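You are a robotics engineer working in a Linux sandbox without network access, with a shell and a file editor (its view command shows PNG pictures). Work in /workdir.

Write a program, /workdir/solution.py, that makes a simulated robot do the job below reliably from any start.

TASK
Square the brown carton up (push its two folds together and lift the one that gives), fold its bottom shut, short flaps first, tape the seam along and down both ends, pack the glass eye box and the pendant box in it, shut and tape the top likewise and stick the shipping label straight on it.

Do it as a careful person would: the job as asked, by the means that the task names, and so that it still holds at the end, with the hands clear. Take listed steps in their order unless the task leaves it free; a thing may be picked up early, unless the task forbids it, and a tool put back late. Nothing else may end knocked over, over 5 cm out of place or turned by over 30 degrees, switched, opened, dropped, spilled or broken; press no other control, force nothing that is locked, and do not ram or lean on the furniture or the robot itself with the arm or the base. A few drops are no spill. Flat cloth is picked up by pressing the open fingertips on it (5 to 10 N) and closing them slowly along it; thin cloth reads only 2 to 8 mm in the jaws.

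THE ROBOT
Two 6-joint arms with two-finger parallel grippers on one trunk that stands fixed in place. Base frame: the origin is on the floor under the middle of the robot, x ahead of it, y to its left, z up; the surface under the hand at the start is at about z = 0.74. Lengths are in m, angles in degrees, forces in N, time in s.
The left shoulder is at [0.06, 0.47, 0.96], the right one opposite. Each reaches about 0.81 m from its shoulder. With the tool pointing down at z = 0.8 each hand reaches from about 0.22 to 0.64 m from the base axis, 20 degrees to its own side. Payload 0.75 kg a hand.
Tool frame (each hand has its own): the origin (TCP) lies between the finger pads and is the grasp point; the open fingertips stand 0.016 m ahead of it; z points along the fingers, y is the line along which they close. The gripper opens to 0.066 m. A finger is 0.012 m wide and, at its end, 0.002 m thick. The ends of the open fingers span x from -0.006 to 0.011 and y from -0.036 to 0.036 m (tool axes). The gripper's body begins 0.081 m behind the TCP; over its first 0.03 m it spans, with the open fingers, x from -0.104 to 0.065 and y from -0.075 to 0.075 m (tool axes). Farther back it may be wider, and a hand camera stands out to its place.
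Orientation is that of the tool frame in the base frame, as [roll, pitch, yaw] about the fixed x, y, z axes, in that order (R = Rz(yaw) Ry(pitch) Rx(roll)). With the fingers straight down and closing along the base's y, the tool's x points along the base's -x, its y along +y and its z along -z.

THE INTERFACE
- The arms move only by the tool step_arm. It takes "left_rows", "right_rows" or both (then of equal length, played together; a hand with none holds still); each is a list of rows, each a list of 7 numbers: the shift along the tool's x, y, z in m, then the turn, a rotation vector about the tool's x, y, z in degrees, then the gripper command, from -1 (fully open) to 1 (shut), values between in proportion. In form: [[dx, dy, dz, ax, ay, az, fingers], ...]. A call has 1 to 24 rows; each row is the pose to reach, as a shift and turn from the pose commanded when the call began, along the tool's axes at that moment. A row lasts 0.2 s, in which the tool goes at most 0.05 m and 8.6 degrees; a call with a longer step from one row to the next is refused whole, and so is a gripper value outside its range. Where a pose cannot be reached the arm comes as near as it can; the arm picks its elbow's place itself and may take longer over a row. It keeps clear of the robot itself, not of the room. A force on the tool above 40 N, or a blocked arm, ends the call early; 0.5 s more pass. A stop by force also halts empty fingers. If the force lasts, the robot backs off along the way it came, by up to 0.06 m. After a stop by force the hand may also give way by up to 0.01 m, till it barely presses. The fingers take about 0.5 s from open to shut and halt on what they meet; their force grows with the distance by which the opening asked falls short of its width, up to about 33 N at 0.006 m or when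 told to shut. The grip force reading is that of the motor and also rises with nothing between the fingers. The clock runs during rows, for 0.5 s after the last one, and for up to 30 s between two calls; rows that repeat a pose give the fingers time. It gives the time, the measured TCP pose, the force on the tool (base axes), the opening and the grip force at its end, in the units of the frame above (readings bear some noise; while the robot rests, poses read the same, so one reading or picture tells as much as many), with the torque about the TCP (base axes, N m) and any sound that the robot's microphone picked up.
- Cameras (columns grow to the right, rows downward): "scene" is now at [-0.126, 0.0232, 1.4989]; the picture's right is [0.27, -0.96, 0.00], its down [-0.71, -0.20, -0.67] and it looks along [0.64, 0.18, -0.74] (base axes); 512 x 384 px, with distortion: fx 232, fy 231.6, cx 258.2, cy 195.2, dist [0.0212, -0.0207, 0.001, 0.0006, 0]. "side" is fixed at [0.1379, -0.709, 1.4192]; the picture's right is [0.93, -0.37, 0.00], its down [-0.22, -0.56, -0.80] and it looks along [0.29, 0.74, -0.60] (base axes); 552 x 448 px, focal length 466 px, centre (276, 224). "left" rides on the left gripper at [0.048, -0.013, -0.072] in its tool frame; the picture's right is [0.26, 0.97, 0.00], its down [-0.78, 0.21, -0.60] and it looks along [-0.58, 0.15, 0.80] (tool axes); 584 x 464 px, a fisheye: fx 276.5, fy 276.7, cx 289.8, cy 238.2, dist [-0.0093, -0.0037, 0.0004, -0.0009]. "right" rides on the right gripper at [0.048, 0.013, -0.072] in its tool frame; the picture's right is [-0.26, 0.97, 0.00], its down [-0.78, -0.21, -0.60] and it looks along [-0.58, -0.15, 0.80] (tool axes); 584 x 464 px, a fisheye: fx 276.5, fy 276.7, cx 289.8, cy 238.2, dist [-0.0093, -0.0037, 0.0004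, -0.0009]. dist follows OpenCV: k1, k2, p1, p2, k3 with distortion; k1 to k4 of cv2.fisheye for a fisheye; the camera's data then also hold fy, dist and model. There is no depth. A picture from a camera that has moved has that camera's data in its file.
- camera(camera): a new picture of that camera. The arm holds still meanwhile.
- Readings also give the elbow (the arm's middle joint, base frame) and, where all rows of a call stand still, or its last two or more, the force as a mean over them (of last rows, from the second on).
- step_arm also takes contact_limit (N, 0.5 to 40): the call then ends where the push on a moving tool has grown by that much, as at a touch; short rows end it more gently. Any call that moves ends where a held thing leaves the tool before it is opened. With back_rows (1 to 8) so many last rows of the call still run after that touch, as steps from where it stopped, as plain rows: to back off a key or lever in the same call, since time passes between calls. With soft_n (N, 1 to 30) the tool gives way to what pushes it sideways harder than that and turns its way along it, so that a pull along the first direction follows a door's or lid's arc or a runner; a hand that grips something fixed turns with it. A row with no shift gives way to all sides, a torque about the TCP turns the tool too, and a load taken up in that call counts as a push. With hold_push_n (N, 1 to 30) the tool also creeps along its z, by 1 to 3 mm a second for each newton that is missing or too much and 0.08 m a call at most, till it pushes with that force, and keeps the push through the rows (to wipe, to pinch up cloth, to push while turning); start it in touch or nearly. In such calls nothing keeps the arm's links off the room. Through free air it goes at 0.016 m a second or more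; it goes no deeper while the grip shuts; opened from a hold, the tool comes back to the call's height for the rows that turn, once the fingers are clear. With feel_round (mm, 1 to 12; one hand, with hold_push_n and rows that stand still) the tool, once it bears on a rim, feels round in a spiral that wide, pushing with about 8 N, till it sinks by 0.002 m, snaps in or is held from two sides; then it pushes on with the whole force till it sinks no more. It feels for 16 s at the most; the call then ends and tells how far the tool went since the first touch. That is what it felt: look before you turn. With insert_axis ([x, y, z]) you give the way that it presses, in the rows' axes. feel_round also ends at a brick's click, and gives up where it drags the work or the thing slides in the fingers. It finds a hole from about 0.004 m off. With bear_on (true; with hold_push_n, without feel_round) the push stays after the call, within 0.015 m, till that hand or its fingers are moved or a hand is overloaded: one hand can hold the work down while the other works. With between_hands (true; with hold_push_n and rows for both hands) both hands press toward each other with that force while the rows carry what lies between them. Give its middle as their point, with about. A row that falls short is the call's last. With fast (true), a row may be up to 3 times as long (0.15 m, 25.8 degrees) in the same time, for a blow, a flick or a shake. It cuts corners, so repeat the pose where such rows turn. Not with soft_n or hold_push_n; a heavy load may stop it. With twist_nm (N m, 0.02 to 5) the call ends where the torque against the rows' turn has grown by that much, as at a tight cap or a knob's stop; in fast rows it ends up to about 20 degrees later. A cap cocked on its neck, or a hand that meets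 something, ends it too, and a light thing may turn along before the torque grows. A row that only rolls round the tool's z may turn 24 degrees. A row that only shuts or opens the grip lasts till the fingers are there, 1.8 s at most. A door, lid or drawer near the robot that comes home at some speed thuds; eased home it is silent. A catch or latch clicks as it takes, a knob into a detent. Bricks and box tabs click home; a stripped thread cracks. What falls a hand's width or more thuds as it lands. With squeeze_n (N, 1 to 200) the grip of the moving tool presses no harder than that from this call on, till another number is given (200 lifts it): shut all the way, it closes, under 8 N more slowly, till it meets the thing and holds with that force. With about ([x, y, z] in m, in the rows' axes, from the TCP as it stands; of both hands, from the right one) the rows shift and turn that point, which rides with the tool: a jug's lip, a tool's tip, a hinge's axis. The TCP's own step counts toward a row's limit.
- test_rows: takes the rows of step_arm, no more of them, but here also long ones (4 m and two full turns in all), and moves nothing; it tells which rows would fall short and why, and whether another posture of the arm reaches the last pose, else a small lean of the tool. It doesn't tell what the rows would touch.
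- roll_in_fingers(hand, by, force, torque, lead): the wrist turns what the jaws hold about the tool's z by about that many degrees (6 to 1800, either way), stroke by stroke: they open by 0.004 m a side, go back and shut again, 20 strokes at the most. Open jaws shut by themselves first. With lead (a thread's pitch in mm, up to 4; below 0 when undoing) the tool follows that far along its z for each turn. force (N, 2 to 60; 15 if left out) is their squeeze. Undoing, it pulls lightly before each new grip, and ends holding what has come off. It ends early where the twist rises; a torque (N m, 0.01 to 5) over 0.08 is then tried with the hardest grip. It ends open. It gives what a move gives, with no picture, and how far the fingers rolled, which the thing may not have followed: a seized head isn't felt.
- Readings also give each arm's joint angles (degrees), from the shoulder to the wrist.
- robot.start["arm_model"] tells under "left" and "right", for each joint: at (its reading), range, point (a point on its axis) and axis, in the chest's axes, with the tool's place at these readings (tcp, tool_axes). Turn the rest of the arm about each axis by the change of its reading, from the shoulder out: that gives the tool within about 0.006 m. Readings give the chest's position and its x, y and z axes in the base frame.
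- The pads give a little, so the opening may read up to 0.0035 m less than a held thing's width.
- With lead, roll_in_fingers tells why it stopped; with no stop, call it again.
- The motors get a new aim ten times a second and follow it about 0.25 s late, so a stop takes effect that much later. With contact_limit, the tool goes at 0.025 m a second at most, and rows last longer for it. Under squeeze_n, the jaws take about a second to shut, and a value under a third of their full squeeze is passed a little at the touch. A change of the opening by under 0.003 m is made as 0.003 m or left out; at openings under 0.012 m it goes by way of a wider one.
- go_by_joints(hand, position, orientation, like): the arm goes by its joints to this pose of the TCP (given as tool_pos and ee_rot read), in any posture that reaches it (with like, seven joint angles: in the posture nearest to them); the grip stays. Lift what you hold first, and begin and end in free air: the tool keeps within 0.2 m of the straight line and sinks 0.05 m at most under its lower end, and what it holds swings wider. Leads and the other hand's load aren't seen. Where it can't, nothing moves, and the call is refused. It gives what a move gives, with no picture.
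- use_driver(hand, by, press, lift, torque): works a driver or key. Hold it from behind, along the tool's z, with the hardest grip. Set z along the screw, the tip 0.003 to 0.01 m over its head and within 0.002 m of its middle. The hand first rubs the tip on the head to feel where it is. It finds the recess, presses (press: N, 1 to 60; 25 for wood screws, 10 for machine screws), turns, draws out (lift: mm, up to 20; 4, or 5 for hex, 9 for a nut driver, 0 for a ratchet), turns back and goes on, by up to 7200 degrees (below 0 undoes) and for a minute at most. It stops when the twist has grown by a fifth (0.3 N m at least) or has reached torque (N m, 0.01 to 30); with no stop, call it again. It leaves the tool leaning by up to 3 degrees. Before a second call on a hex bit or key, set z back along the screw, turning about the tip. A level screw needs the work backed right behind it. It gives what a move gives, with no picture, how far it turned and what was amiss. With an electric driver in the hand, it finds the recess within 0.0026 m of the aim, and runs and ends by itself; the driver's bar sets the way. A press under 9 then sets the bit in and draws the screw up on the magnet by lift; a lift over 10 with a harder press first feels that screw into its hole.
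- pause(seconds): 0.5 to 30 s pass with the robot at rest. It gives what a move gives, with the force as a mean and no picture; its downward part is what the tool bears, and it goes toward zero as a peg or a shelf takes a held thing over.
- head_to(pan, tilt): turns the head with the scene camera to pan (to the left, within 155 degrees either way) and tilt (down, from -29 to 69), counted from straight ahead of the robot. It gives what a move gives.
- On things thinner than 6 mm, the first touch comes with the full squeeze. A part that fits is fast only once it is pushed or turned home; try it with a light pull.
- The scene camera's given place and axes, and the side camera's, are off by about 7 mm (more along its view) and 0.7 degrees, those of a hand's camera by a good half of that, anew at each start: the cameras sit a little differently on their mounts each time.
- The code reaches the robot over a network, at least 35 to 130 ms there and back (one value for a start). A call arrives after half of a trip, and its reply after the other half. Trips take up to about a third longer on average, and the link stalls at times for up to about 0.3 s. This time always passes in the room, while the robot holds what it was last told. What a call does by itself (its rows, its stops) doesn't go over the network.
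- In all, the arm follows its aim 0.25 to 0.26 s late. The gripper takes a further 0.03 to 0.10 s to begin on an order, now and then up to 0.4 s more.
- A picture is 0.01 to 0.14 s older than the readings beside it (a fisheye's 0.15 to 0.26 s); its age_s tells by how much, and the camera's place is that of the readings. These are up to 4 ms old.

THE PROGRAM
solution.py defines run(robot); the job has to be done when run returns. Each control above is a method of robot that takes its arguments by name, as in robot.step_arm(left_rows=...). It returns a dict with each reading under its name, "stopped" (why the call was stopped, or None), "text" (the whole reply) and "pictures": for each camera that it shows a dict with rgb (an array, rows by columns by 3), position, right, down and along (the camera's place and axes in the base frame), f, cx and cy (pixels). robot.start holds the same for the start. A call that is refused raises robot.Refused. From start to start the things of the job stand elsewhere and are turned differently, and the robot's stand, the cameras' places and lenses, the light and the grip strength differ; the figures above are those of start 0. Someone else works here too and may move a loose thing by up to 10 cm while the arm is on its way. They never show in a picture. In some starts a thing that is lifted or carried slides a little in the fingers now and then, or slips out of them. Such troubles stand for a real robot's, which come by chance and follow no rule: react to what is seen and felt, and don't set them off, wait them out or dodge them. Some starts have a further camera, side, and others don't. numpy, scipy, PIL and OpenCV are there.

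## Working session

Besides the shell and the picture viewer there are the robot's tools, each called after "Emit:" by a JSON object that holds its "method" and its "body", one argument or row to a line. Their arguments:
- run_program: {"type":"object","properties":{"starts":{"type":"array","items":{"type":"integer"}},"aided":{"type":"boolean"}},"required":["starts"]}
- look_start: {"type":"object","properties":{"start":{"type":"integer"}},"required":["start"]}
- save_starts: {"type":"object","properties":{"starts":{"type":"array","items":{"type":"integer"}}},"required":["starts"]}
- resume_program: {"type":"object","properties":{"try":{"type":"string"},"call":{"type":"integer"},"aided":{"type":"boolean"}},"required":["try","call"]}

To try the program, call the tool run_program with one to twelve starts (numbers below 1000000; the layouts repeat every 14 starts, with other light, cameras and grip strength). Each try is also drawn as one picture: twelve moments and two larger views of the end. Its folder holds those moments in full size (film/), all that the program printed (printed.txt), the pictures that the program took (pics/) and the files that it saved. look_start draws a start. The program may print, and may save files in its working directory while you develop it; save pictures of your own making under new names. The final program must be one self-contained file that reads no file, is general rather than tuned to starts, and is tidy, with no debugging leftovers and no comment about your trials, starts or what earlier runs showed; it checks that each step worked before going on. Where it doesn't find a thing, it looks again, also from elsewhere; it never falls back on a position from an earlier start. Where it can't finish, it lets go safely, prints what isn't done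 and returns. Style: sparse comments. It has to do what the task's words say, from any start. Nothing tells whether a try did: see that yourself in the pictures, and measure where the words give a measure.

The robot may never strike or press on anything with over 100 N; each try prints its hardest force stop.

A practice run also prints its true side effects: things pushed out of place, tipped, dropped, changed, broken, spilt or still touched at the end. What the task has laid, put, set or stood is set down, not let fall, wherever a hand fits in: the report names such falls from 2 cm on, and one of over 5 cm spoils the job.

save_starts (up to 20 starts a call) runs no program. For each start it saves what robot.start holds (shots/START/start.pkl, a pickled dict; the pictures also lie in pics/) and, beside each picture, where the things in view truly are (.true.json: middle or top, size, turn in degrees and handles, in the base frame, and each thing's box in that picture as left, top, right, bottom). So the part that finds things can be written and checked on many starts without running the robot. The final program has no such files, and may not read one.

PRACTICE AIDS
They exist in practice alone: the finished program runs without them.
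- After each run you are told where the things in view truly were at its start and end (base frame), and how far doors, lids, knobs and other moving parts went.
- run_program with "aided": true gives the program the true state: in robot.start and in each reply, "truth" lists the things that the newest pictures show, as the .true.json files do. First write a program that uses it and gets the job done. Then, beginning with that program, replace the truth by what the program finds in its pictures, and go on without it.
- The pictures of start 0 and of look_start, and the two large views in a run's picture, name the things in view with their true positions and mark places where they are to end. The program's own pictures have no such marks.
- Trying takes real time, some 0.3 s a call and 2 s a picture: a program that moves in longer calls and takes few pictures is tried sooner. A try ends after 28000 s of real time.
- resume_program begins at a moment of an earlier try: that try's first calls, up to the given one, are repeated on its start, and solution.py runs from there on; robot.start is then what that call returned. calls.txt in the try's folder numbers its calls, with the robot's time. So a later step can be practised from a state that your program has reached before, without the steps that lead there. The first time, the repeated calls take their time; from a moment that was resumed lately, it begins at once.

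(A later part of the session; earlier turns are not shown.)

```bash
cd /workdir; cat src/b_rig.py; cat src/x2.py src/xh.py
```

```text
class Arm:
    """One arm: its calibration, the pose aimed at and the command that stands for it."""

    def __init__(self, name):
        self.name = name
        self.cal = np.zeros(15)  # joint offsets, camera turn, camera shift and shoulder shift, in degrees and mm
        self.slack = np.zeros(6)
        self.grip = OPEN
        self.wrist_up = False
        self.sent_is_exact = False

    def read(self, reply):
        key = self.name + '_'
        self.q = np.delete(reply[key + 'joint angles'], 2)
        R = Rotation.from_euler('xyz', reply[key + 'ee_rot'], degrees=True).as_matrix()
        self.reading = np.array(reply[key + 'tool_pos']), R
        self.width = reply[key + 'width']
        self.force = np.array(reply[key + 'ft_force'])

    def true_pose(self):
        p, R = forward(self.name, self.q + self.cal[:6])[:2]
        p0, R0 = forward(self.name, self.q)[:2]
        return self.reading[0] + p - p0 + self.cal[12:] / 1000, R @ R0.T @ self.reading[1]

    def tip(self):
        p, R = self.true_pose()
        return p + R @ TIP

    def aim_here(self):
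        self.p, self.R = self.true_pose()
        self.sent, self.sent_is_exact = self.reading, False

    def recalibrate(self, cal):
        q = self.joints(self.p, self.R)
        self.cal = cal
        self.p, self.R = self.pose(q)

    def joints(self, p, R):
        q = inverse(self.name, p - self.cal[12:] / 1000, R, self.wrist_up)
        return None if q is None else q - self.cal[:6]

    def pose(self, q):
        p, R = forward(self.name, q + self.cal[:6])[:2]
        return p + self.cal[12:] / 1000, R

    def commands(self, path):
        """Leads each pose by what the joints will lose to their weight and friction."""
        last, slack, out = self.joints(self.p, self.R), self.slack, []
        for p, R, grip in path:
            q = self.joints(p, R)
            if joint_margin(q) < 0:
                raise Trouble(f'the {self.name} hand cannot reach {np.round(p, 3)}')
            if last is not None:
                slack = np.clip(slack + np.clip((q - last) / 0.15, -1, 1), -1, 1)
            last = q
            tcp, _, elbow, wrist = forward(self.name, q)
            load = sum(w * np.hypot(*(a - shoulder(self.name))[:2]) for w, a in ((8.8, elbow), (8.8, wrist), (4.9, tcp)))
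            lead = slack * [0.18, 0.23 + 0.06 * load, 0.52, 0.27, 0.27, 0.2] - [0, 0.15 + 0.1 * load, 0.5, 0, 0, 0]
            out.append((*forward(self.name, q + lead)[:2], grip, slack))
        return out

    def give(self, p, force):
        """How far past p the hand must be sent to push there with this force."""
        around = np.cross(Z, p - shoulder(self.name))
        return around * (around @ force) / 125 + force / 2500

    def complete(self, p=None, R=None, grip=None):
        p = self.p if p is None else np.array(p, float)
        R = lean_into_reach(self.name, p - self.cal[12:] / 1000, self.R if R is None else R)
        return p, R, self.grip if grip is None else grip


class Rig:
    """Moves the arms in true base coordinates."""

    def __init__(self, robot):
        self.robot = robot
        self.arms = {name: Arm(name) for name in SIDE}
        self.left, self.right = self.arms['left'], self.arms['right']
        self.heard, self.gaze = '', None
        self.take(robot.start)
        for arm in self.arms.values():
            arm.aim_here()

    def take(self, reply):
        for arm in self.arms.values():
            arm.read(reply)
        self.heard += ' '.join(line for line in reply['text'].split('\n') if line.startswith('heard'))
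        return reply

    def call(self, control, **arguments):
        try:
            return self.take(getattr(self.robot, control)(**arguments))
        except self.robot.Refused as refusal:
            raise Trouble(str(refusal)) from None

    def pause(self, seconds):
        self.call('pause', seconds=seconds)

    def turn_head(self, pan, tilt):
        if self.gaze != (pan, tilt):
            self.call('head_to', pan=pan, tilt=tilt)
            self.gaze = pan, tilt

    def by_joints(self, arm, command, like):
        angles = Rotation.from_matrix(command[1]).as_euler('xyz', degrees=True)
        self.call('go_by_joints', hand=arm.name, position=list(command[0]), orientation=list(angles),
                  like=list(np.insert(like, 2, 0)))
        arm.sent, arm.sent_is_exact = command, True

    def resync(self, hand):
        """After a stop the command is known only roughly; a move by joints sets it anew."""
        arm = self.arms[hand]
        if not arm.sent_is_exact:
            with suppress(Trouble):
                self.by_joints(arm, arm.sent, arm.q)

    def cross_wrist(self, hand):
        """Takes the wrist through its straight pose, which only a move by joints can do."""
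        arm = self.arms[hand]
        q = arm.joints(arm.p, arm.R) * [1, 1, 1, 1, -1, 1]
        self.by_joints(arm, forward(hand, q)[:2], q)
        arm.wrist_up, (arm.p, arm.R) = not arm.wrist_up, arm.pose(q)

    def play(self, paths, **options):
        """Runs lists of (position, orientation, grip), one for each hand that moves."""
        count = max(map(len, paths.values()))
        paths = {h: [self.arms[h].complete(*pose) for pose in path + path[-1:] * (count - len(path))]
                 for h, path in paths.items()}
        plans = {h: self.arms[h].commands(path) for h, path in paths.items()}
        self.heard = ''
        for first in range(0, count, 24):
            last, rows = min(first + 24, count), {}
            for h, plan in plans.items():
                p0, R0 = self.arms[h].sent
                rows[h + '_rows'] = [[*(R0.T @ (p - p0)), *rotvec(R0.T @ R), float(g)] for p, R, g, _ in plan[first:last]]
            why = self.call('step_arm', **rows, **options)['stopped']
            for h, plan in plans.items():
                arm = self.arms[h]
                arm.p, arm.R, arm.grip = paths[h][last - 1]
                arm.sent, arm.slack = plan[last - 1][:2], plan[last - 1][3]
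            if why:
                for arm in self.arms.values():
                    arm.aim_here()
                raise Trouble(why)

    def line(self, step=0.032, swing=6, hold=0, options=None, **targets):
        """Straight moves of one or both hands; parts of a target that are None stay as they are."""
        ends = {h: self.arms[h].complete(*target) for h, target in targets.items()}
        turns = {h: rotvec(R @ self.arms[h].R.T) for h, (_, R, _) in ends.items()}
        count = 1 + int(max(max(np.linalg.norm(ends[h][0] - self.arms[h].p) / step, np.linalg.norm(turns[h]) / swing, 1)
                            for h in ends))
        times = [*np.arange(1, count + 1) / count, *[1] * hold]
        self.play({h: [(mix(self.arms[h].p, p, t), turn(turns[h] * t) @ self.arms[h].R, grip) for t in times]
                   for h, (p, _, grip) in ends.items()}, **(options or {}))

    def move(self, hand, pose, step=0.032, swing=6, hold=0, **options):
        self.line(step, swing, hold, options, **{hand: pose})

    def shift(self, hand, by, **more):
        self.move(hand, (self.arms[hand].p + by,), **more)

    def grip(self, hold=3, **grips):
        self.line(hold=hold, **{hand: (None, None, grip) for hand, grip in grips.items()})

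    def check_hold(self, what, least, most, *hands):
        if not all(least < self.arms[hand].width < most for hand in hands):
            raise Trouble(f'the {what} is not in the jaws')

    def pinch(self, *hands):
        self.grip(**dict.fromkeys(hands, SHUT))
        self.check_hold('flap', 0.0008, 0.012, *hands)

    def follow(self, hand, path):
        self.move(hand, path[0])
        self.play({hand: path[1:]})

    def settle(self, hand, pose, within=0.002, **more):
        """Moves there and then takes up what error is left."""
        self.move(hand, pose, **more)
        for _ in range(3):
            error = pose[0] - self.arms[hand].true_pose()[0]
            if np.linalg.norm(error) < within:
                break
            self.shift(hand, 0.8 * error)

    def touch_down(self, hand, within=0.024):
        """Lowers the hand in small steps till it no longer follows; returns the tool's height."""
        arm = self.arms[hand]
        for _ in range(int(within / 0.003)):
            before = arm.tip()[2]
            self.shift(hand, -0.003 * Z)
            if before - arm.tip()[2] < 0.0012 and arm.true_pose()[0][2] - arm.p[2] > 0.002:
                return arm.true_pose()[0][2]
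        raise Trouble(f'the {hand} hand found nothing to touch')

    def press(self, hand, pose, depth=0.009):
        """Goes down onto a surface and sinks the aim this far below it, about a newton a millimetre."""
        arm = self.arms[hand]
        self.move(hand, pose, step=0.01)
        for _ in range(2):
            missing = depth - (arm.true_pose()[0][2] - arm.p[2])
            if abs(missing) > 0.0015:
                self.shift(hand, -missing * Z)

    def travel(self, pace=1.0, **targets):
        """Long moves through free air, with the joints turning evenly."""
        ways, count = {}, 1
        for h, target in targets.items():
            self.resync(h)
            arm = self.arms[h]
            p, R, grip = arm.complete(*target)
            start, end = arm.joints(arm.p, arm.R), arm.joints(p, R)
            if joint_margin(end) < 0:
                raise Trouble(f'the {h} hand cannot reach {np.round(p, 3)}')
            ways[h] = arm.q if start is None else start, end, grip
            poses = [arm.pose(mix(*ways[h][:2], t)) for t in np.linspace(0, 1, 11)]
            for a, b in zip(poses, poses[1:]):
                rows = max(np.linalg.norm(a[0] - b[0]) / 0.035, np.linalg.norm(rotvec(a[1].T @ b[1])) / 6.5)
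                count = max(count, 1 + int(max(10 * rows, np.abs(end - ways[h][0]).max() / 9) / pace))
        self.play({h: [(*self.arms[h].pose(mix(start, end, i / count)), grip) for i in range(1, count + 1)]
                   for h, (start, end, grip) in ways.items()})

def inhand(job,tag):
    r=job.rig.robot
    if r.dry: return
    job.eyes.view('right'); g=r.T['red tape gun']; p,R=job.rig.right.true_pose()
    log('  HAND',r.n,tag,'' if g['n']==r.n else 'STALE',I(1000*R.T@(g['handles'][0]-p)),I(1000*R.T@(g['centre']-p)))
def extra(job):
    rig=job.rig
    for i in range(7):
        try:
            job.take_gun(); inhand(job,'lifted')
            job.bring_gun(); inhand(job,'wall')
            job.roll((ON_WALL + 0.028, 0.035, 55),(0.14, 0.10, 68), step=0.014); inhand(job,'high')
            job.put_gun_back()
        except Trouble as t:
            print(t); job.disarm(); job.seat()
def helpers(job):
    rig=job.rig; off=np.zeros(3)
    def pose(u,w,dip):
        p,R,g=job.roller(u,w,dip); return p+job.carton.R@off,R,g
    def go(u,w,dip,tag='',step=0.012,look=True,fix=0):
        rig.move('right',pose(u,w,dip),step=step,swing=2.5)
        if look:
            t=gun_log(job,tag)
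            if fix and t is not None: off[:]+=fix*(np.array([u,0,w])-t)
    return go,off,pose,HALF_LONG+CARD/2+ROLLER,ROLLER+CARD/2
```

```bash
cd /workdir; sed -n 95,202p src/c_things.py; grep -n "def held_gun" -A28 src/d_eyes.py
```

```text
            out.append((middle, np.c_[up, inner, crease], (WALL, CARD, length + 2 * CARD * sin(self.shear))))
            for mirror, angle in ((np.eye(3), self.flaps[name]), (np.eye(3) - 2 * np.outer(up, up), 90 * self.far_end_shut)):
                hinge, *axes = self.hinge(name, angle)
                axes = np.column_stack(axes)
                out.append((middle + mirror @ (hinge + axes[:, 0] * FLAP / 2 - middle), mirror @ axes,
                            (FLAP, CARD, length - 0.005)))
        return out


@dataclass
class Block:
    """Something that stands on the table."""
    xy: np.ndarray
    yaw: float
    size: tuple
    colour: str = None

    def moved(self, by, angle):
        return replace(self, xy=self.xy + by, yaw=self.yaw + angle)

    def tumbled(self):
        """The ways in which it may lie."""
        return [self, replace(self, size=np.take(self.size, [0, 2, 1]))]

    def parts(self):
        return {self.colour: self.panels()}

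    def at(self, x, y, z):
        return np.array([*self.xy, TABLE]) + rot(Z, self.yaw) @ [x, y, z]

    def panels(self):
        return [(self.at(0, 0, self.size[2] / 2), rot(Z, self.yaw), self.size)]


def disc(centre, axes, radius, height, count=6):
    """A cylinder made of boxes."""
    size = 2 * radius * cos(90 / count) * 1.008, 2 * radius * sin(90 / count), height
    return [(centre, axes @ rot(Z, 180 * i / count), size) for i in range(count)]


@dataclass
class Gun:
    """Own axes: x from the handle to the roller, z up as it lies on its side."""
    centre: np.ndarray
    R: np.ndarray

    @property
    def yaw(self):
        return heading(self.R[:, 0])

    @property
    def flipped(self):
        return self.R[2, 2] < -0.5

    def at(self, x, y, z):
        return self.centre + self.R @ [x, y, z]

    def moved(self, by, angle):
        return Gun(self.centre + [*by, 0], rot(Z, angle) @ self.R)

    def tumbled(self):
        return [Gun(self.centre, rot(Z, yaw) @ rot(X, roll)) for yaw in (0, 180) for roll in (0, 180)]

    def parts(self):
        return dict(tape=disc(self.at(0.0345, 0.008, 0), self.R, 0.0535, 0.05),
                    red=[(self.at(-0.0895, -0.017, 0), self.R, (0.129, 0.018, 0.03)),
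                         *disc(self.at(0.0345, 0.008, -0.025 if self.flipped else 0.025), self.R, 0.038, 0.001)])

    def panels(self):
        return [*sum(self.parts().values(), []), (self.at(0.115, -0.03, 0), self.R, (0.077, 0.065, 0.058))]


class Feeder(Block):
    """Placed by the label, which sticks out over its near edge."""

    def tumbled(self):
        return [self]

    def parts(self):
        Q = rot(Z, self.yaw)
        return dict(dark=[(self.at(0.026, 0, 0.037), Q, (0.118, 0.12, 0.074))],
                    white=[(self.at(0, 0, 0.0745), Q, (*self.size[:2], 0.001))])

    def panels(self):
        return sum(self.parts().values(), [])


LABEL = (0.114, 0.092, 0.075)
BOXES = {'pendant box': ((0.13, 0.052, 0.04), 'purple'), 'glass eye box': ((0.11, 0.055, 0.05), 'teal')}
GUN_HEIGHT, GUN_GRIP, GUN_ROLLER = TABLE + 0.029, (-0.047, -0.017, -0.004), np.array([0.1425, -0.0515, 0])
# Once lifted, the gun swings in the jaws till its handle rests on the hand.
ROLLER_IN_HAND, GUN_IN_HAND = np.array([-0.151, -0.0381, 0.1153]), tool(0, 38).T
ROLLER = 0.011


def hanging_gun(p, R):
    return Gun(p + R @ (ROLLER_IN_HAND - GUN_IN_HAND @ GUN_ROLLER), R @ GUN_IN_HAND)


def has_moved(before, now, by=0.02):
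    (a, A, _), (b, B, _) = before.panels()[0], now.panels()[0]
    return np.linalg.norm(a - b) > by or np.linalg.norm(rotvec(A.T @ B)) > 12


def surface(thing):
    return np.vstack([centre + box_points(-np.array(size) / 2, np.array(size) / 2, 0.03) @ axes.T
                      for centre, axes, size in thing.panels()])

271:    def held_gun(self, guess):
272-        """Fits the gun as it hangs in the jaws, turning it about the place where they hold it."""
273-        view, held = self.view(), guess.at(*GUN_GRIP)
274-
275-        def fit(swing):
276-            def model(x):
277-                R = guess.R @ turn(x[:3] + swing * Y)
278-                return Gun(held + guess.R @ x[3:] - R @ GUN_GRIP, R)
279-
280-            return view.fit(model, (3, 3, 4, 0.008, 0.003, 0.005), (10, 6, 3, 2))
281-
282-        gun, outlines = max(map(fit, (0, -13, 24)), key=lambda fit: share(fit[1]))
283-        self.note(view, share(outlines), 1, gun)
284-        return gun if share(outlines) > 0.3 else None
```

```bash
cd /workdir; cat src/z_dev.py | cut -c1-220; cat lg errs dr
```

```text
# ================= dev harness
import pickle, traceback, os
np.set_printoptions(precision=3, suppress=True, linewidth=170)
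LOG = open('log.txt', 'w')
def log(*a): __import__('builtins').print(*a, file=LOG, flush=True)
class Proxy:
    def __init__(s, robot, n=0, T=None):
        s.r = robot; s.n = n; s.T = dict(T or {}); s.start = s.o = robot.start; s.Refused = robot.Refused; s.upd(s.o); s.dry = type(robot).__name__ == 'Fake'
    def upd(s, o):
        s.o = o
        for t in o.get('truth', []) if o.get('pictures') else []: s.T[t['name']] = dict(t, n=s.n)
    def __getattr__(s, k):
        f = getattr(s.r, k)
        def g(**kw):
            s.n += 1; o = f(**kw); s.upd(o); return o
        return g
_play = Rig.play
def play(s, paths, **kw):
    try: return _play(s, paths, **kw)
    finally:
      if s.robot.n>=CFG.get('quiet',0):
        line = f"{s.robot.n} {s.robot.o.get('clock',0):.0f}s"
        for h in paths:
            a = s.arms[h]; p, R = a.true_pose(); i = lambda v: ','.join(str(int(round(x))) for x in v)
            line += f" {h[0]}({i(a.p*1000)}) e{i((p-a.p)*1000)} r{np.linalg.norm(rotvec(R@a.R.T)):.0f} F{i(a.force)} w{a.width*1000:.1f}"
        why = s.robot.o.get('stopped')
        log(line, s.heard.replace('heard:', '#')[:60], why[:110] if why else '')
Rig.play = play
def true_carton(T, guess):
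    g = lambda n: T.get('brown carton ' + n, {'now': np.nan})
    t = T['brown carton']; az = wrap(t['yaw'], 180, guess.az); swapped = abs(wrap(az - t['yaw'])) > 90
    walls = sorted((g(n + ' wall') for n in ('left', 'right', 'back')), key=lambda w: -w.get('n', -1))
    shear = walls[0]['now'] if 'back' not in walls[0].get('name', '') else 180 - walls[0]['now']
    options = [replace(guess, az=az, shear=sh, centre=np.array(t['centre']) + k * replace(guess, az=az).R @ (0.092 * np.array([cos(sh), sin(sh), 0]) + Y * CARD / 2))
               for k in (1, -1) for sh in [shear if guess.pitch or (k == 1) != swapped else 180 - shear]]
    c = min(options, key=lambda c: np.linalg.norm(c.centre - guess.centre))
    end = 'top' if guess.far_end_shut else 'bottom'; front_near = c is options[0]
    names = dict(L='right' if swapped else 'left', R='left' if swapped else 'right', F='front' if front_near else 'back', K='back' if front_near else 'front')
    c.flaps = {k: f['now'] if f.get('n', 0) >= t.get('n', 0) else np.nan for k, v in names.items() for f in [g(f'{v} {end} flap')]}
    c.fresh = t.get('n', 0) >= max(x.get('n', 0) for x in T.values())
    return c
def true_block(T, n):
    if n == 'label feeder':
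        t = T['shipping label']; return Feeder(np.array(t['centre'][:2]), t['yaw'] + 90, LABEL)
    if 'gun' in n: return Gun(np.array(T[n]['centre']), rot(Z, T[n]['yaw']))
    return Block(np.array(T[n]['centre'][:2]), T[n]['yaw'], *BOXES[n])
def show(c): return f"({c.centre[0]*1000:.0f},{c.centre[1]*1000:.0f},{c.centre[2]*1000:.0f}) az{c.az:.1f} sh{c.shear:.1f} " + ' '.join(f'{k}{v:.0f}' for k, v in c.flaps.items())
RealEyes = Eyes
TRUE_NAME = {'purple': 'pendant box', 'teal': 'glass eye box'}
def true_like(T, thing):
    if isinstance(thing, Carton): return true_carton(T, thing)
    n = 'red tape gun' if isinstance(thing, Gun) else 'label feeder' if isinstance(thing, Feeder) else TRUE_NAME[thing.colour]
    b = true_block(T, n)
    if n in BOXES: b.yaw = wrap(b.yaw, 180, thing.yaw)
    return b
I = lambda v: ','.join(str(int(round(x))) for x in v)
class Eyes(RealEyes):
    def view(s, camera='scene'):
        r = s.rig.robot
        if r.dry: r.camera(camera=camera); return None
        v = RealEyes.view(s, camera)
        pickle.dump((r.o['pictures'][camera], dict(r.T), s.head, {h: (a.q, a.cal, a.reading, a.width) for h, a in s.rig.arms.items()}), open(f'see{r.n:03d}.pkl', 'wb'))
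        return v
    def find(s, guesses, camera='scene', **k):
        r = s.rig.robot; guess = guesses[0]
        if not r.dry:
            pickle.dump(([(type(g).__name__, vars(g)) for g in guesses], k), open(f'guess{r.n + 1:03d}.pkl', 'wb'))
            return RealEyes.find(s, guesses, camera, **k)
        s.view(camera)
        if isinstance(guess, Carton) and guess.shear == FLAT: c = r.T['brown carton']; return Carton(np.array([*c['centre'][:2], TABLE + CARD / 2 + HALF_WIDE]), c['yaw'], 90, 90).with_shear(2)
        return guess if isinstance(guess, Carton) else true_like(r.T, guess)
    def held_gun(s, guess):
        if s.rig.robot.dry: s.view(); return guess
        s.prior = guess; return RealEyes.held_gun(s, guess)
    def note(s, view, found, score, thing):
        r = s.rig.robot; T = r.T
        line = f"  SEE {r.n} {'' if found > (0.15 if view.arm else 0.25) else 'REJECTED '}{view.name[0]} q{score:.2f}/{found:.2f} "
        if thing is None: return log(line)
        line += show(thing) if isinstance(thing, Carton) else f"{getattr(thing, 'colour', None) or type(thing).__name__}{' FLIPPED' if getattr(thing, 'flipped', 0) else ''} ({I(1000 * thing.at(0, 0, 0))}) y{thing.yaw:.0f
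        try:
            t = true_like(T, thing)
            if isinstance(thing, Carton):
                line += f" |{' ' if t.fresh else ' STALE '}e{I(1000 * (thing.centre - t.centre))} a{thing.az - t.az:.1f} TRUE sh{t.shear:.0f} " + ' '.join(f'{k}{v:.0f}' for k, v in t.flaps.items()) + f" t{T['brown carton
            elif score == 1:
                c = true_carton(T, r.job.carton); true = true_roller(T, c)[0]; loc = lambda x: c.R.T @ (x - c.at(0, 0, 0)) * 1000; g = s.prior
                line += f" | true {I(true)} e{I(loc(thing.at(*GUN_ROLLER)) - true)} vs prior {I(1000 * g.R.T @ (thing.at(*GUN_ROLLER) - g.at(*GUN_ROLLER)))} rot {I(rotvec(g.R.T @ thing.R))}"
            else: line += f" | e{I(1000 * (thing.at(0, 0, 0) - t.at(0, 0, 0))[:2])} a{thing.yaw - t.yaw:.1f}"
        except Exception: pass
        log(line)
_calibrate = calibrate
def calibrate(views, carton):
    if views[0] is None: return dict(left=np.zeros(15), right=np.zeros(15), scene=np.zeros(6)), carton
    cals, c = _calibrate(views, carton)
    for k, v in cals.items(): log('  CAL', k, np.round(v, 1))
    return cals, c
def _snap(job):
    r = job.rig.robot
    if not r.T or r.dry or not CFG.get('peek', 1): return
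    job.eyes.view(); T = r.T; t = true_carton(T, job.carton)
    log('  PEEK', r.n, show(t), ''.join(f" {n[0]}({I(t.R.T @ (T[n]['centre'] - t.at(0, 0, -WALL)) * 1000)})y{wrap(T[n]['yaw'] - t.az, 180):.0f}t{T[n]['tilt']}" for n in (*BOXES, 'shipping label') if n in T))
Job.snap = _snap; Job.note = lambda job, *a: log('  NOTE', *a)
print = lambda *a: log('RETRY', *(str(x)[:170] for x in a), *[f'{f.name}:{f.lineno}' for f in traceback.extract_tb(__import__('sys').exc_info()[2])][2:-1])
_hold = Rig.check_hold
Rig.check_hold = lambda s, *a: None if s.robot.dry else _hold(s, *a)
_touch = Rig.touch_down
def touch(s, hand, **k):
    if not s.robot.dry: return _touch(s, hand, **k)
    s.shift(hand, -0.008 * Z); return s.arms[hand].p[2]
Rig.touch_down = touch
def state(job):
    plain = lambda x: x and (type(x).__name__, vars(x))
    return dict(n=job.rig.robot.n, T=job.rig.robot.T, arms={h: vars(a) for h, a in job.rig.arms.items()}, carton=plain(job.carton), things={k: plain(v) for k, v in job.things.items()},
                more={k: v for k, v in vars(job).items() if k not in ('rig', 'eyes', 'carton', 'things', 'gun_home')}, eyes={k: v for k, v in vars(job.eyes).items() if k == 'head'})
def run(robot):
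    st = pickle.load(open('/workdir/runs/' + CFG['state'], 'rb')) if CFG.get('state') else None
    r = Proxy(robot, *((st['n'], st['T']) if st else ())); job = Job(r); first = CFG.get('first', 0)
    if st:
        mk = lambda x: x and globals()[x[0]](**x[1])
        for h, a in job.rig.arms.items(): vars(a).update(st['arms'][h])
        job.carton = mk(st['carton']); job.things = {k: mk(v) for k, v in st['things'].items()}; vars(job).update(st['more']); vars(job.eyes).update(st['eyes']); first = CFG.get('first', st['step'])
    r.job = job
    if r.dry: robot.job = job
    try:
        steps = job.steps()
        for i in range(first, min(len(steps), CFG.get('last', 99) + 1)):
            log('STEP', i, steps[i][1].__name__)
            r.step = steps[i][0]
            if r.dry: robot.step = f'{i}:{steps[i][1].__name__}'
            steps[i][1]()
            pickle.dump(dict(state(job), step=i + 1), open(f'after{i}.pkl', 'wb')); log('SAVED', f'after{i}', 'call', r.n)
        if 'extra' in globals(): extra(job)
    except Exception as e:
        where = [f'{f.name}:{f.lineno}' for f in traceback.extract_tb(e.__traceback__)][1:]
        log('ERROR', repr(e)[:200], *where)
        if r.dry: __import__('builtins').print('ERROR', robot.step, repr(e)[:200], *where)
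def true_roller(T, c):
    g = T['red tape gun']; loc = lambda x: c.R.T @ (np.array(x) - c.at(0, 0, 0)) * 1000
    C, H = loc(g['centre']), loc(g['handles'][0]); d = H - C
    dip = np.degrees(np.arctan2(d[2], d[0])) - 10.3
    x, y = np.array([-cos(dip), 0, -sin(dip)]), np.array([sin(dip), 0, -cos(dip)])
    true = C + 142.5 * x - 51.5 * y; true[1] = C[1] - d[1] * 1.5
    return true, dip
def _peek(job, tag=''):
    h = job.rig.heard; gun_log(job, tag); job.rig.heard = h
Job.peek = _peek
def gun_log(job, tag='', cam='scene'):
    r = job.rig.robot
    if r.dry or not r.T or not CFG.get('peek', 1): return
    job.eyes.view(cam)
    c = true_carton(r.T, job.carton); g = r.T['red tape gun']; a = job.rig.right; p, R = a.true_pose()
    loc = lambda x: c.R.T @ (np.array(x) - c.at(0, 0, 0)) * 1000
    true, dip = true_roller(r.T, c)
    G = c.R.T @ R @ GUN_IN_HAND; nose = getattr(job, 'nose', ROLLER_IN_HAND); model = loc(p + R @ nose); cmd = loc(a.p + a.R @ nose)
    i = lambda v: ','.join(str(int(round(t))) for t in v)
    log(f"  GUN {r.n} {tag} true {i(true)} dip{dip:.0f} | model {i(model)} | cmd {i(cmd)} | j1 {(a.q - a.joints(a.p, a.R))[0]:.1f} F{i(c.R.T@a.force)} w{a.width*1000:.1f} c{i(c.centre[:2]*1000)} az{c.az:.0f} F{c.flaps['F
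    return true / 1000
#!/bin/bash
# lg [pattern] : newest run's log
d=${RUN:-$(ls -dt /workdir/runs/*/ | head -1)}; echo $d; grep -E "${1:-.}" $d/log.txt | cut -c1-${W:-150} | tail -${N:-200}
#!/bin/bash
# errs RUNNUMBER : last step and error of each start
for d in $(ls -d /workdir/runs/$1_start* | sort -V); do echo "$(basename $d) $(grep STEP $d/log.txt | tail -1 | cut -c6-) $(grep -E 'ERROR' $d/log.txt | sed 's/the readings are from.*measured one//; s/Trouble//' | cut -c7-${W:-210})"; done
#!/bin/bash
# dr regex args : dry run on all layouts, compact
re=$1; shift; cd /workdir/src; python3 mk.py out=/workdir/tmp/dry_solution.py "$@"
seq 0 13 | xargs -P2 -I{} sh -c 'python3 dry.py {} /workdir/tmp/dry_solution.py > /workdir/tmp/dry_{}.txt 2>&1'
for s in $(seq 0 13); do echo -n "[$s] "; grep -E "^ +($re):|ERROR|Error" /workdir/tmp/dry_$s.txt | sed -E 's/[LR] table=-?[0-9]+@[0-9]+,?//g' | grep '=\|ERR\|Err' | tr -d '\n' | tr -s ' ' | cut -c1-${W:-200}; echo; done | grep -v '^$'
```

```bash
cd /workdir; grep -l -i "left the\|leaves\|no longer" runs/*/log.txt | sort -V | tr '\n' ' '; echo; for f in $(grep -l -i "left the\|leaves\|no longer" runs/*/log.txt | sort -V); do echo "== $f"; grep -B1 -i -E "^[0-9]+ .*(left the|leaves|no longer)" $f | cut -c1-190; done | head -70
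```

```text
runs/028_start1/log.txt runs/035_start1/log.txt runs/095_start1/log.txt runs/099_start6/log.txt runs/099_start23/log.txt runs/109_start32/log.txt runs/109_start37/log.txt runs/109_start39/log.txt runs/109_start40/log.txt runs/110_start37/log.txt 
== runs/028_start1/log.txt
SAVED prefold call 80
81 225 r [ 0.469 -0.13   1.041] e [0 0 0] [0 0 0] F [3 3 2] w 0.0 stopped in row 8 (right hand): the held thing left the tool;
== runs/035_start1/log.txt
    {'name': 'red tape gun', 'centre': [0.532, -0.383, 1.061], 'size': [0.307, 0.125, 0.058], 'yaw': -1.0, 'tilt': 14, 'foot_top_z': [0.994, 1.128], 'handles': [[0.441, -0.399, 1.084]]}
125 284 r [ 0.456 -0.38   1.081] e [0 0 0] [0 0 0] F [ 0  0 -1] w 0.0 heard: thud stopped in row 8 (right hand): the held thing left the tool;
== runs/095_start1/log.txt
388 712s l(427,264,774) e1,1,-1 r0 F-1,0,6 w50.9  
389 714s l(426,266,803) e0,0,0 r0 F2,0,-2 w41.4  stopped in row 4 (left hand): the held thing left the tool; the commanded pose is now the measured one
== runs/099_start6/log.txt
  NOTE detour r 101 0 0
307 563s r(479,-428,1044) e0,0,0 r0 F0,0,0 w0.0 # thud stopped in row 7 (right hand): the held thing left the tool; the commanded pose is now the measured one
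== runs/099_start23/log.txt
  NOTE detour r 38 0 0
427 762s r(426,-373,1096) e0,0,0 r0 F4,1,1 w0.0 # thud stopped in row 19 (right hand): the held thing left the tool; the commanded pose is now the measured one
--
765 1339s r(376,-450,835) e1,-1,-1 r0 F0,0,0 w21.9  
766 1341s r(376,-451,784) e0,0,0 r0 F0,-1,2 w0.0  stopped in row 6 (right hand): the held thing left the tool; the commanded pose is now the measured one
== runs/109_start32/log.txt
490 813s r(419,-444,805) e0,-2,-2 r1 F0,0,-6 w21.8  
491 815s r(408,-445,897) e0,0,0 r0 F1,2,1 w0.0  stopped in row 6 (right hand): the held thing left the tool; the commanded pose is now the measured one
== runs/109_start37/log.txt
  NOTE detour r 43 0 0
204 396s r(446,-352,1116) e0,0,0 r0 F1,0,2 w0.0 # thud stopped in row 23 (right hand): the held thing left the tool; the commanded pose is now the measured one
== runs/109_start39/log.txt
305 549s r(537,-424,805) e-2,-2,-3 r1 F0,0,-3 w26.3  
306 552s r(522,-423,925) e0,0,0 r0 F-1,1,0 w0.0  stopped in row 7 (right hand): the held thing left the tool; the commanded pose is now the measured one
--
576 960s r(531,-424,1045) e-1,-1,-11 r2 F6,0,-4 w21.8  
577 961s r(530,-426,967) e0,0,0 r0 F0,0,2 w0.0 # thud stopped in row 3 (right hand): the held thing left the tool; the commanded pose is now the measured one
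== runs/109_start40/log.txt
  NOTE detour r 45 0 0
299 551s r(409,-437,1059) e0,0,0 r0 F0,0,-1 w0.0 # thud stopped in row 5 (right hand): the held thing left the tool; the commanded pose is now the measured one
--
  NOTE detour r 70 0 0
431 754s r(449,-426,1065) e0,0,0 r0 F-1,0,-2 w0.0 # thud stopped in row 23 (right hand): the held thing left the tool; the commanded pose is now the measured one
== runs/110_start37/log.txt
  NOTE detour r 42 0 0
202 392s r(446,-355,1104) e0,0,0 r0 F1,0,0 w0.0 # thud stopped in row 22 (right hand): the held thing left the tool; the commanded pose is now the measured one
```

```bash
cd /workdir; sed -n 1,158p src/a_geo.py | grep -v '^$' | cut -c1-170; sed -n 1,20p src/c_things.py
```

```text
"""Squares up a flat carton, shuts and tapes its bottom, packs it, shuts and tapes its top and labels it."""
from contextlib import suppress
from copy import copy
from dataclasses import dataclass, field, replace
from itertools import cycle, product
import cv2
import numpy as np
from scipy import ndimage
from scipy.optimize import least_squares
from scipy.spatial.transform import Rotation
X, Y, Z = np.eye(3)
SIDE = {'left': 1.0, 'right': -1.0}
TABLE = 0.74
OPEN, SHUT = -1.0, 1.0
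class Trouble(Exception):
    """A step did not work."""
# ---------------------------------------------------------------- geometry
def unit(v):
    return np.asarray(v, float) / np.linalg.norm(v)
def turn(vector):
    return Rotation.from_rotvec(vector, degrees=True).as_matrix()
def rot(axis, angle):
    x, y, z = unit(axis)
    k = np.array([[0, -z, y], [z, 0, -x], [-y, x, 0]])
    return np.eye(3) + sin(angle) * k + (1 - cos(angle)) * k @ k
def rotvec(R):
    return Rotation.from_matrix(R).as_rotvec(degrees=True)
def sin(angle):
    return np.sin(np.radians(angle))
def cos(angle):
    return np.cos(np.radians(angle))
def heading(v):
    return np.degrees(np.arctan2(v[1], v[0]))
def wrap(angle, period=360, around=0):
    return (angle - around + period / 2) % period - period / 2 + around
def mix(a, b, t):
    return np.asarray(a) * (1 - t) + np.asarray(b) * t
def frame(z, y):
    z = unit(z)
    y = unit(y - z * (y @ z))
    return np.c_[np.cross(y, z), y, z]
def tool(az, tilt, roll=0):
    """Fingers down, then swung by tilt toward the heading az."""
    return rot(Z, az) @ rot(Y, 180 - tilt) @ rot(Z, roll)
TIP = np.array([0.0025, 0, 0.016])
def by_tip(point, R, grip=None):
    return point - R @ TIP, R, grip
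def jaws(width):
    return 1 - width / 0.033
# ---------------------------------------------------------------- the arms
LIMITS = np.array([[-175, 175], [-104, 70], [2, 178], [-175, 175], [-105, 126], [-175, 175.0]])
UPPER_ARM, FOREARM, HAND, WRIST_REACH = np.array([0.05955, 0, 0.3]), 0.3, 0.1997, 0.599
def shoulder(hand):
    return np.array([0.06, 0.47 * SIDE[hand], 0.96])
def forward(hand, q):
    """Tool position and orientation, elbow and wrist at the joint angles q."""
    s = -SIDE[hand]
    upper = rot(Z, s * q[0]) @ rot(Y, q[1])
    fore = upper @ rot(Y, q[2])
    R = fore @ rot(Z, s * q[3]) @ rot(Y, q[4]) @ rot(Z, s * q[5])
    elbow = shoulder(hand) + upper @ UPPER_ARM
    wrist = elbow + FOREARM * fore[:, 2]
    return wrist + HAND * R[:, 2], R, elbow, wrist
def inverse(hand, p, R, wrist_up=False):
    """Joint angles for a tool pose, or None out of reach."""
    s = -SIDE[hand]
    w = p - HAND * R[:, 2] - shoulder(hand)
    a, crank = np.linalg.norm(UPPER_ARM), np.arctan2(UPPER_ARM[0], UPPER_ARM[2])
    c = (w @ w - a * a - FOREARM ** 2) / (2 * a * FOREARM)
    if abs(c) > 1:
        return None
    bend = np.arccos(c)
    lift = np.arctan2(np.hypot(w[0], w[1]), w[2]) - np.arctan2(FOREARM * np.sin(bend), a + FOREARM * c) - crank
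    az = np.arctan2(w[1], w[0])
    M = (rot(Z, np.degrees(az)) @ rot(Y, np.degrees(lift + bend + crank))).T @ R
    k = -1 if wrist_up else 1
    return np.degrees([s * az, lift, bend + crank, s * np.arctan2(k * M[1, 2], k * M[0, 2]),
                       k * np.arccos(np.clip(M[2, 2], -1, 1)), s * np.arctan2(k * M[2, 1], -k * M[2, 0])])
def lean_into_reach(hand, p, R, most=12):
    """Swings the tool a little toward the line from the shoulder where the wrist would be out of reach."""
    way = p - shoulder(hand)
    length = np.linalg.norm(way)
    allowed = np.arccos(np.clip((length ** 2 + HAND ** 2 - WRIST_REACH ** 2) / (2 * length * HAND), -1, 1))
    excess = np.degrees(np.arccos(np.clip(way @ R[:, 2] / length, -1, 1)) - allowed)
    return R if excess <= 0 else rot(np.cross(R[:, 2], way), min(excess, most)) @ R
def joint_margin(q):
    return -99 if q is None else min((q - LIMITS[:, 0]).min(), (LIMITS[:, 1] - q).min(), abs(q[4]) - 2)
def box_points(low, high, gap):
    grid = [np.linspace(a, b, int(np.ceil((b - a) / gap)) + 1) for a, b in zip(low, high)]
    P = np.stack(np.meshgrid(*grid), -1).reshape(-1, 3)
    return P[(np.isclose(P, low) | np.isclose(P, high)).any(1)]
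def box_distance(P, centre, R, size):
    d = np.abs((P - centre) @ R) - np.asarray(size) / 2
    return np.linalg.norm(np.maximum(d, 0), axis=-1) + np.minimum(d.max(-1), 0)
# Rail, motor, the two cameras and the wrist, in tool millimetres.
HAND_PARTS = [((-28, -75, -94), (25, 75, -67)), ((-38, -30, -132), (15, 30, -94)), ((-104, -25, -111), (-60, 25, -85)),
              ((-125, -25, -130), (-60, 25, -111)), ((40, -28, -88), (65, 28, -66)), ((-22, -22, -200), (22, 22, -132))]
PLATFORM = np.array([-0.11, 0, 0.733]), np.eye(3), (0.6, 1.4, 0.2)
HAND_BODY = np.vstack([box_points(low, high, 20) for low, high in HAND_PARTS]) / 1000
def hand_points(p, R, grip):
    fingers = [(x, side * (16.5 * (1 - grip) + y), 16 - 61 * t) for t in np.linspace(0, 1, 6) for side in (-1, 1)
               for x in np.linspace(-3.5 - 23.5 * t, 8.5 + 21.5 * t, 3) for y in (0, 2 + 25 * t)]
    return p + np.vstack([HAND_BODY, np.array(fingers) / 1000]) @ R.T

# ---------------------------------------------------------------- the things

INNER, WALL, CARD, FLAP = np.array([0.21, 0.184]), 0.086, 0.0035, 0.094
HALF_LONG, HALF_WIDE = (INNER + CARD) / 2
FLAT = 2
FLAPS = 'LRFK'  # the short flaps at -u and +u, the long ones at -v and +v


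@dataclass
class Carton:
    """Own axes: u along the seam, v across it, w toward the end being worked on.

    That end faces up at pitch 0 and the robot at pitch 90. The walls meet at `shear` degrees.
    """
    centre: np.ndarray
    az: float
    pitch: float = 0.0
    shear: float = 90.0
    flaps: dict = field(default_factory=lambda: dict.fromkeys(FLAPS, 0.0))
```

```bash
cd /workdir; cat tmp/pk.py | head -30; RUN=runs/109_start40 N=24 W=170 ./lg '^(42[89]|43[0-9])|RETRY|ERROR|SEE 4[34]'; ls runs/109_start40 | grep -E 'see4[34]' | tr '\n' ' '; sed -n 150,284p src/d_eyes.py
```

```text
# pk.py cols scale x0,y0,x1,y1 run:n ... -> tmp/m.png
import sys,pickle,numpy as np,cv2
from PIL import Image,ImageDraw
cols,k=int(sys.argv[1]),float(sys.argv[2]); b=list(map(int,sys.argv[3].split(','))); ims=[]
for a in sys.argv[4:]:
    run,ns=a.split(':')
    for n in ns.split(','):
        p=pickle.load(open(f'/workdir/runs/{run}/see{int(n):03d}.pkl','rb'))[0]; im=np.array(p['rgb'])
        if im.shape[1]==512: im=im[b[1]:b[3],b[0]:b[2]]; im=cv2.resize(im,None,fx=k,fy=k,interpolation=cv2.INTER_CUBIC)
        else: s=(b[2]-b[0])*k/im.shape[1]; im=cv2.resize(im,None,fx=s,fy=s,interpolation=cv2.INTER_AREA)
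        im=Image.fromarray(im); ImageDraw.Draw(im).text((3,3),f'{run[9:]}:{n}',fill=(255,0,0)); ims.append(im)
w=max(i.width for i in ims);h=max(i.height for i in ims); W=Image.new('RGB',(w*min(cols,len(ims)),h*((len(ims)+cols-1)//cols)))
for i,m in enumerate(ims): W.paste(m,(i%cols*w,i//cols*h))
W.save('/workdir/tmp/m.png')
runs/109_start40
RETRY stopped in row 5 (right hand): the held thing left the tool; the commanded pose is now the measured one; trying again bring_gun:1537 travel:1024 travel:380 play:184
RETRY the tape did not take on the end wall; trying again
428 741s r(487,-172,1187) e2,-1,-7 r1 F-4,-2,-8 w21.9 # snap 
429 742s r(537,-211,1216) e2,-3,-8 r1 F-7,-3,-8 w21.9  
431 754s r(449,-426,1065) e0,0,0 r0 F-1,0,-2 w0.0 # thud stopped in row 23 (right hand): the held thing left the tool; the commanded pose is now the measured one
RETRY stopped in row 23 (right hand): the held thing left the tool; the commanded pose is now the measured one; trying again travel:1024 travel:380 play:1849
432 755s r(449,-426,1065) e0,-1,3 r1 F3,0,0 w0.0  
433 757s r(434,-434,1122) e-1,0,5 r1 F0,0,-2 w0.0  
435 760s r(300,-330,1050) e0,0,1 r0 F3,2,3 w65.9  
  SEE 436 REJECTED s q0.00/0.00 
  SEE 437 REJECTED s q0.00/0.00 
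  SEE 439 REJECTED s q0.00/0.00 
  SEE 441 REJECTED s q0.00/0.00 
  SEE 443 REJECTED s q0.00/0.00 
RETRY the tape gun is not to be seen; trying again disarm:1504 look_all_over:930
  SEE 448 REJECTED s q0.00/0.00 
  SEE 449 REJECTED s q0.00/0.00 
RETRY the tape gun is not to be seen; trying again disarm:1504 look_all_over:930
RETRY the tape gun is not to be seen; trying again disarm:1504 look_all_over:930
RETRY the tape gun is not to be seen; trying again persist:901 <lambda>:1607 disarm:1504 look_all_over:930
RETRY the tape gun is not to be seen; trying again disarm:1504 look_all_over:930
RETRY the tape gun is not to be seen; trying again disarm:1504 look_all_over:930
ERROR Trouble('the tape gun is not to be seen') tape_half:1618 persist:901 recover:1611 disarm:1504 look_all_over:930 find:916
see436.pkl see437.pkl see439.pkl see441.pkl see443.pkl see448.pkl see449.pkl         normal *= np.sign((normal * (self.pixels(P + 0.001 * N) - uv)).sum(1, keepdims=True))
        normal /= np.linalg.norm(normal, axis=1, keepdims=True) + 1e-9
        along = np.arange(-reach - 2, reach + 2.1, 0.5)
        rgb = self.read(uv[:, None] + along[:, None] * normal[:, None])
        step = np.linalg.norm(rgb[:, 2:] - rgb[:, :-2], axis=-1)
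        before, strength, after = step[:, 2:-4], step[:, 3:-3], step[:, 4:-2]
        inside, outside = rgb[:, :-8], rgb[:, 8:]
        change = hsv(outside) - hsv(inside)
        shaded_table = (change[..., 1] < -0.2) & (change[..., 2] > -0.03)
        beyond = np.where(ridge[:, None], has_colour(outside, colour), is_background(outside, colour) | shaded_table)
        valid = has_colour(inside, colour) & beyond & (strength > np.maximum(before, after))
        merit = valid * strength / (1 + (along[4:-4] / reach) ** 2)
        rows = np.flatnonzero(merit.max(1) > 0.04)
        before, strength, after = (a[rows, merit[rows].argmax(1)] for a in (before, strength, after))
        offset = along[4:-4][merit[rows].argmax(1)] + 0.25 * (after - before) / (2 * strength - before - after)
        sight = self.sights(np.vstack([uv[rows] + offset[:, None] * normal[rows], [0, 0]]))[:-1]
        return Outline(colour, box[rows], point[rows], axis[rows], sight, np.minimum(strength / 0.15, 1), len(P))

    def fit(self, model, spread, reaches=(7, 4, 2)):
        """Fits model(x), which may also move the camera, with x near zero by `spread`; returns it and its outlines."""
        x = np.zeros(len(spread))
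        for reach in reaches:
            outlines = [self.outline(colour, panels, reach) for colour, panels in model(x * spread).parts().items()]

            def misfit(x):
                parts = model(x * spread).parts()
                return np.concatenate([x, *(o.weight * soften(o.gaps(self, parts), reach / 4) / 1.5 for o in outlines)])

            x = least_squares(misfit, x, max_nfev=12, ftol=1e-3).x
        return model(x * spread), outlines


def soften(gaps, scale):
    """Makes gaps far over `scale` count for little."""
    return scale * np.sign(gaps) * np.sqrt(np.log1p((gaps / scale) ** 2))


ARM_SPREAD = np.array([1, 1, 1, 4, 4, 4, 0.4, 0.4, 0.4, 3, 3, 3, 4, 4, 4])
HEAD_SPREAD = np.array([0.5, 0.5, 0.5, 5, 5, 7])


def calibrate(views, carton):
    """Fits both arms, the scene camera and the flat carton to pictures of it."""
    spread = np.r_[ARM_SPREAD, ARM_SPREAD, HEAD_SPREAD, 0.02, 0.02, 3]

    def split(x):
        left, right, scene, pose = np.split(x * spread, [15, 30, 36])
        return dict(left=left, right=right, scene=scene), carton.moved(pose[:2], pose[2])

    def trace(view, first):
        cals, flat = split(x)
        cal = cals[view.name]
        view.correct(cal)
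        if first:
            flat = view.search(flat, 0.08, range(-12, 13, 3))[0]

        def model(change):
            view.correct(cal + (np.r_[np.zeros(6), change, 0, 0, 0] if view.arm else change))
            return flat

        return view.fit(model, np.repeat([3, 15], 3) if first else np.repeat([0.5, 3], 3), (24, 12, 6, 3) if first else (6, 3))[1][0]

    def misfit(x):
        cals, flat = split(x)
        parts, out = flat.parts(), [x]
        for view, outline in zip(views, outlines):
            view.correct(cals[view.name])
            out.append(soften(outline.gaps(view, parts), 3) / (8 if view.arm else 1.5))
        return np.concatenate(out)

    x = np.zeros(len(spread))
    for first in (True, False):
        outlines = [trace(view, first) for view in views]
        x = least_squares(misfit, x, max_nfev=15, ftol=1e-3).x
    return split(x)


def share(outlines):
    """How much of the expected outline the picture has."""
    return sum(len(o.box) for o in outlines) / max(1, sum(o.expected for o in outlines))


def fit_carton(view, rough):
    def model(x):
        carton = rough.moved(x[:2], x[2]).with_flaps(**{name: rough.flaps[name] + by for name, by in zip(FLAPS, x[4:])})
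        return carton.with_shear(rough.shear + x[3]) if rough.pitch else replace(carton, shear=90 + x[3])

    return view.fit(model, np.r_[0.006, 0.006, 2, 8 if rough.pitch else 2, [5] * 4], (6, 4, 3, 2))


def fit_rigid(view, rough):
    return view.fit(lambda x: rough.moved(x[:2], x[2]), (0.01, 0.01, 5), (10, 5, 3) if view.arm else (4, 2, 2))


class Eyes:
    def __init__(self, rig):
        self.rig, self.head = rig, np.zeros(6)

    def view(self, camera='scene'):
        arm = self.rig.arms.get(camera)
        view = View(self.rig.robot.camera(camera=camera)['pictures'][camera], arm)
        view.correct(arm.cal if arm else self.head)
        return view

    def find(self, guesses, camera='scene', reach=0.12, turns=range(-30, 31, 6), least=0.25):
        """The thing where the camera sees it now, near one of the guesses, of which the first is the likeliest; or None."""
        view, fits = self.view(camera), []
        for guess in guesses:
            folds = isinstance(guess, Carton) and guess.shear != FLAT
            starts = [view.search(guess, reach, turns)[0]]
            if guess is guesses[0] and has_moved(guess, starts[0]):
                starts.append(guess)
            for start in starts:
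                rough, score = view.search(start, 0.03, range(-6, 7, 2), 0.004 if folds else 0.003)
                if score > 0.3:
                    thing, outlines = (fit_carton if folds else fit_rigid)(view, rough)
                    fits.append((share(outlines), score + 0.03 * (guess is guesses[0]), thing))
        found, score, thing = max(fits, key=lambda fit: fit[0] + fit[1], default=(0, 0, None))
        self.note(view, found, score, thing)
        return thing if found > least else None

    def held_gun(self, guess):
        """Fits the gun as it hangs in the jaws, turning it about the place where they hold it."""
        view, held = self.view(), guess.at(*GUN_GRIP)

        def fit(swing):
            def model(x):
                R = guess.R @ turn(x[:3] + swing * Y)
                return Gun(held + guess.R @ x[3:] - R @ GUN_GRIP, R)

            return view.fit(model, (3, 3, 4, 0.008, 0.003, 0.005), (10, 6, 3, 2))

        gun, outlines = max(map(fit, (0, -13, 24)), key=lambda fit: share(fit[1]))
        self.note(view, share(outlines), 1, gun)
        return gun if share(outlines) > 0.3 else None
```

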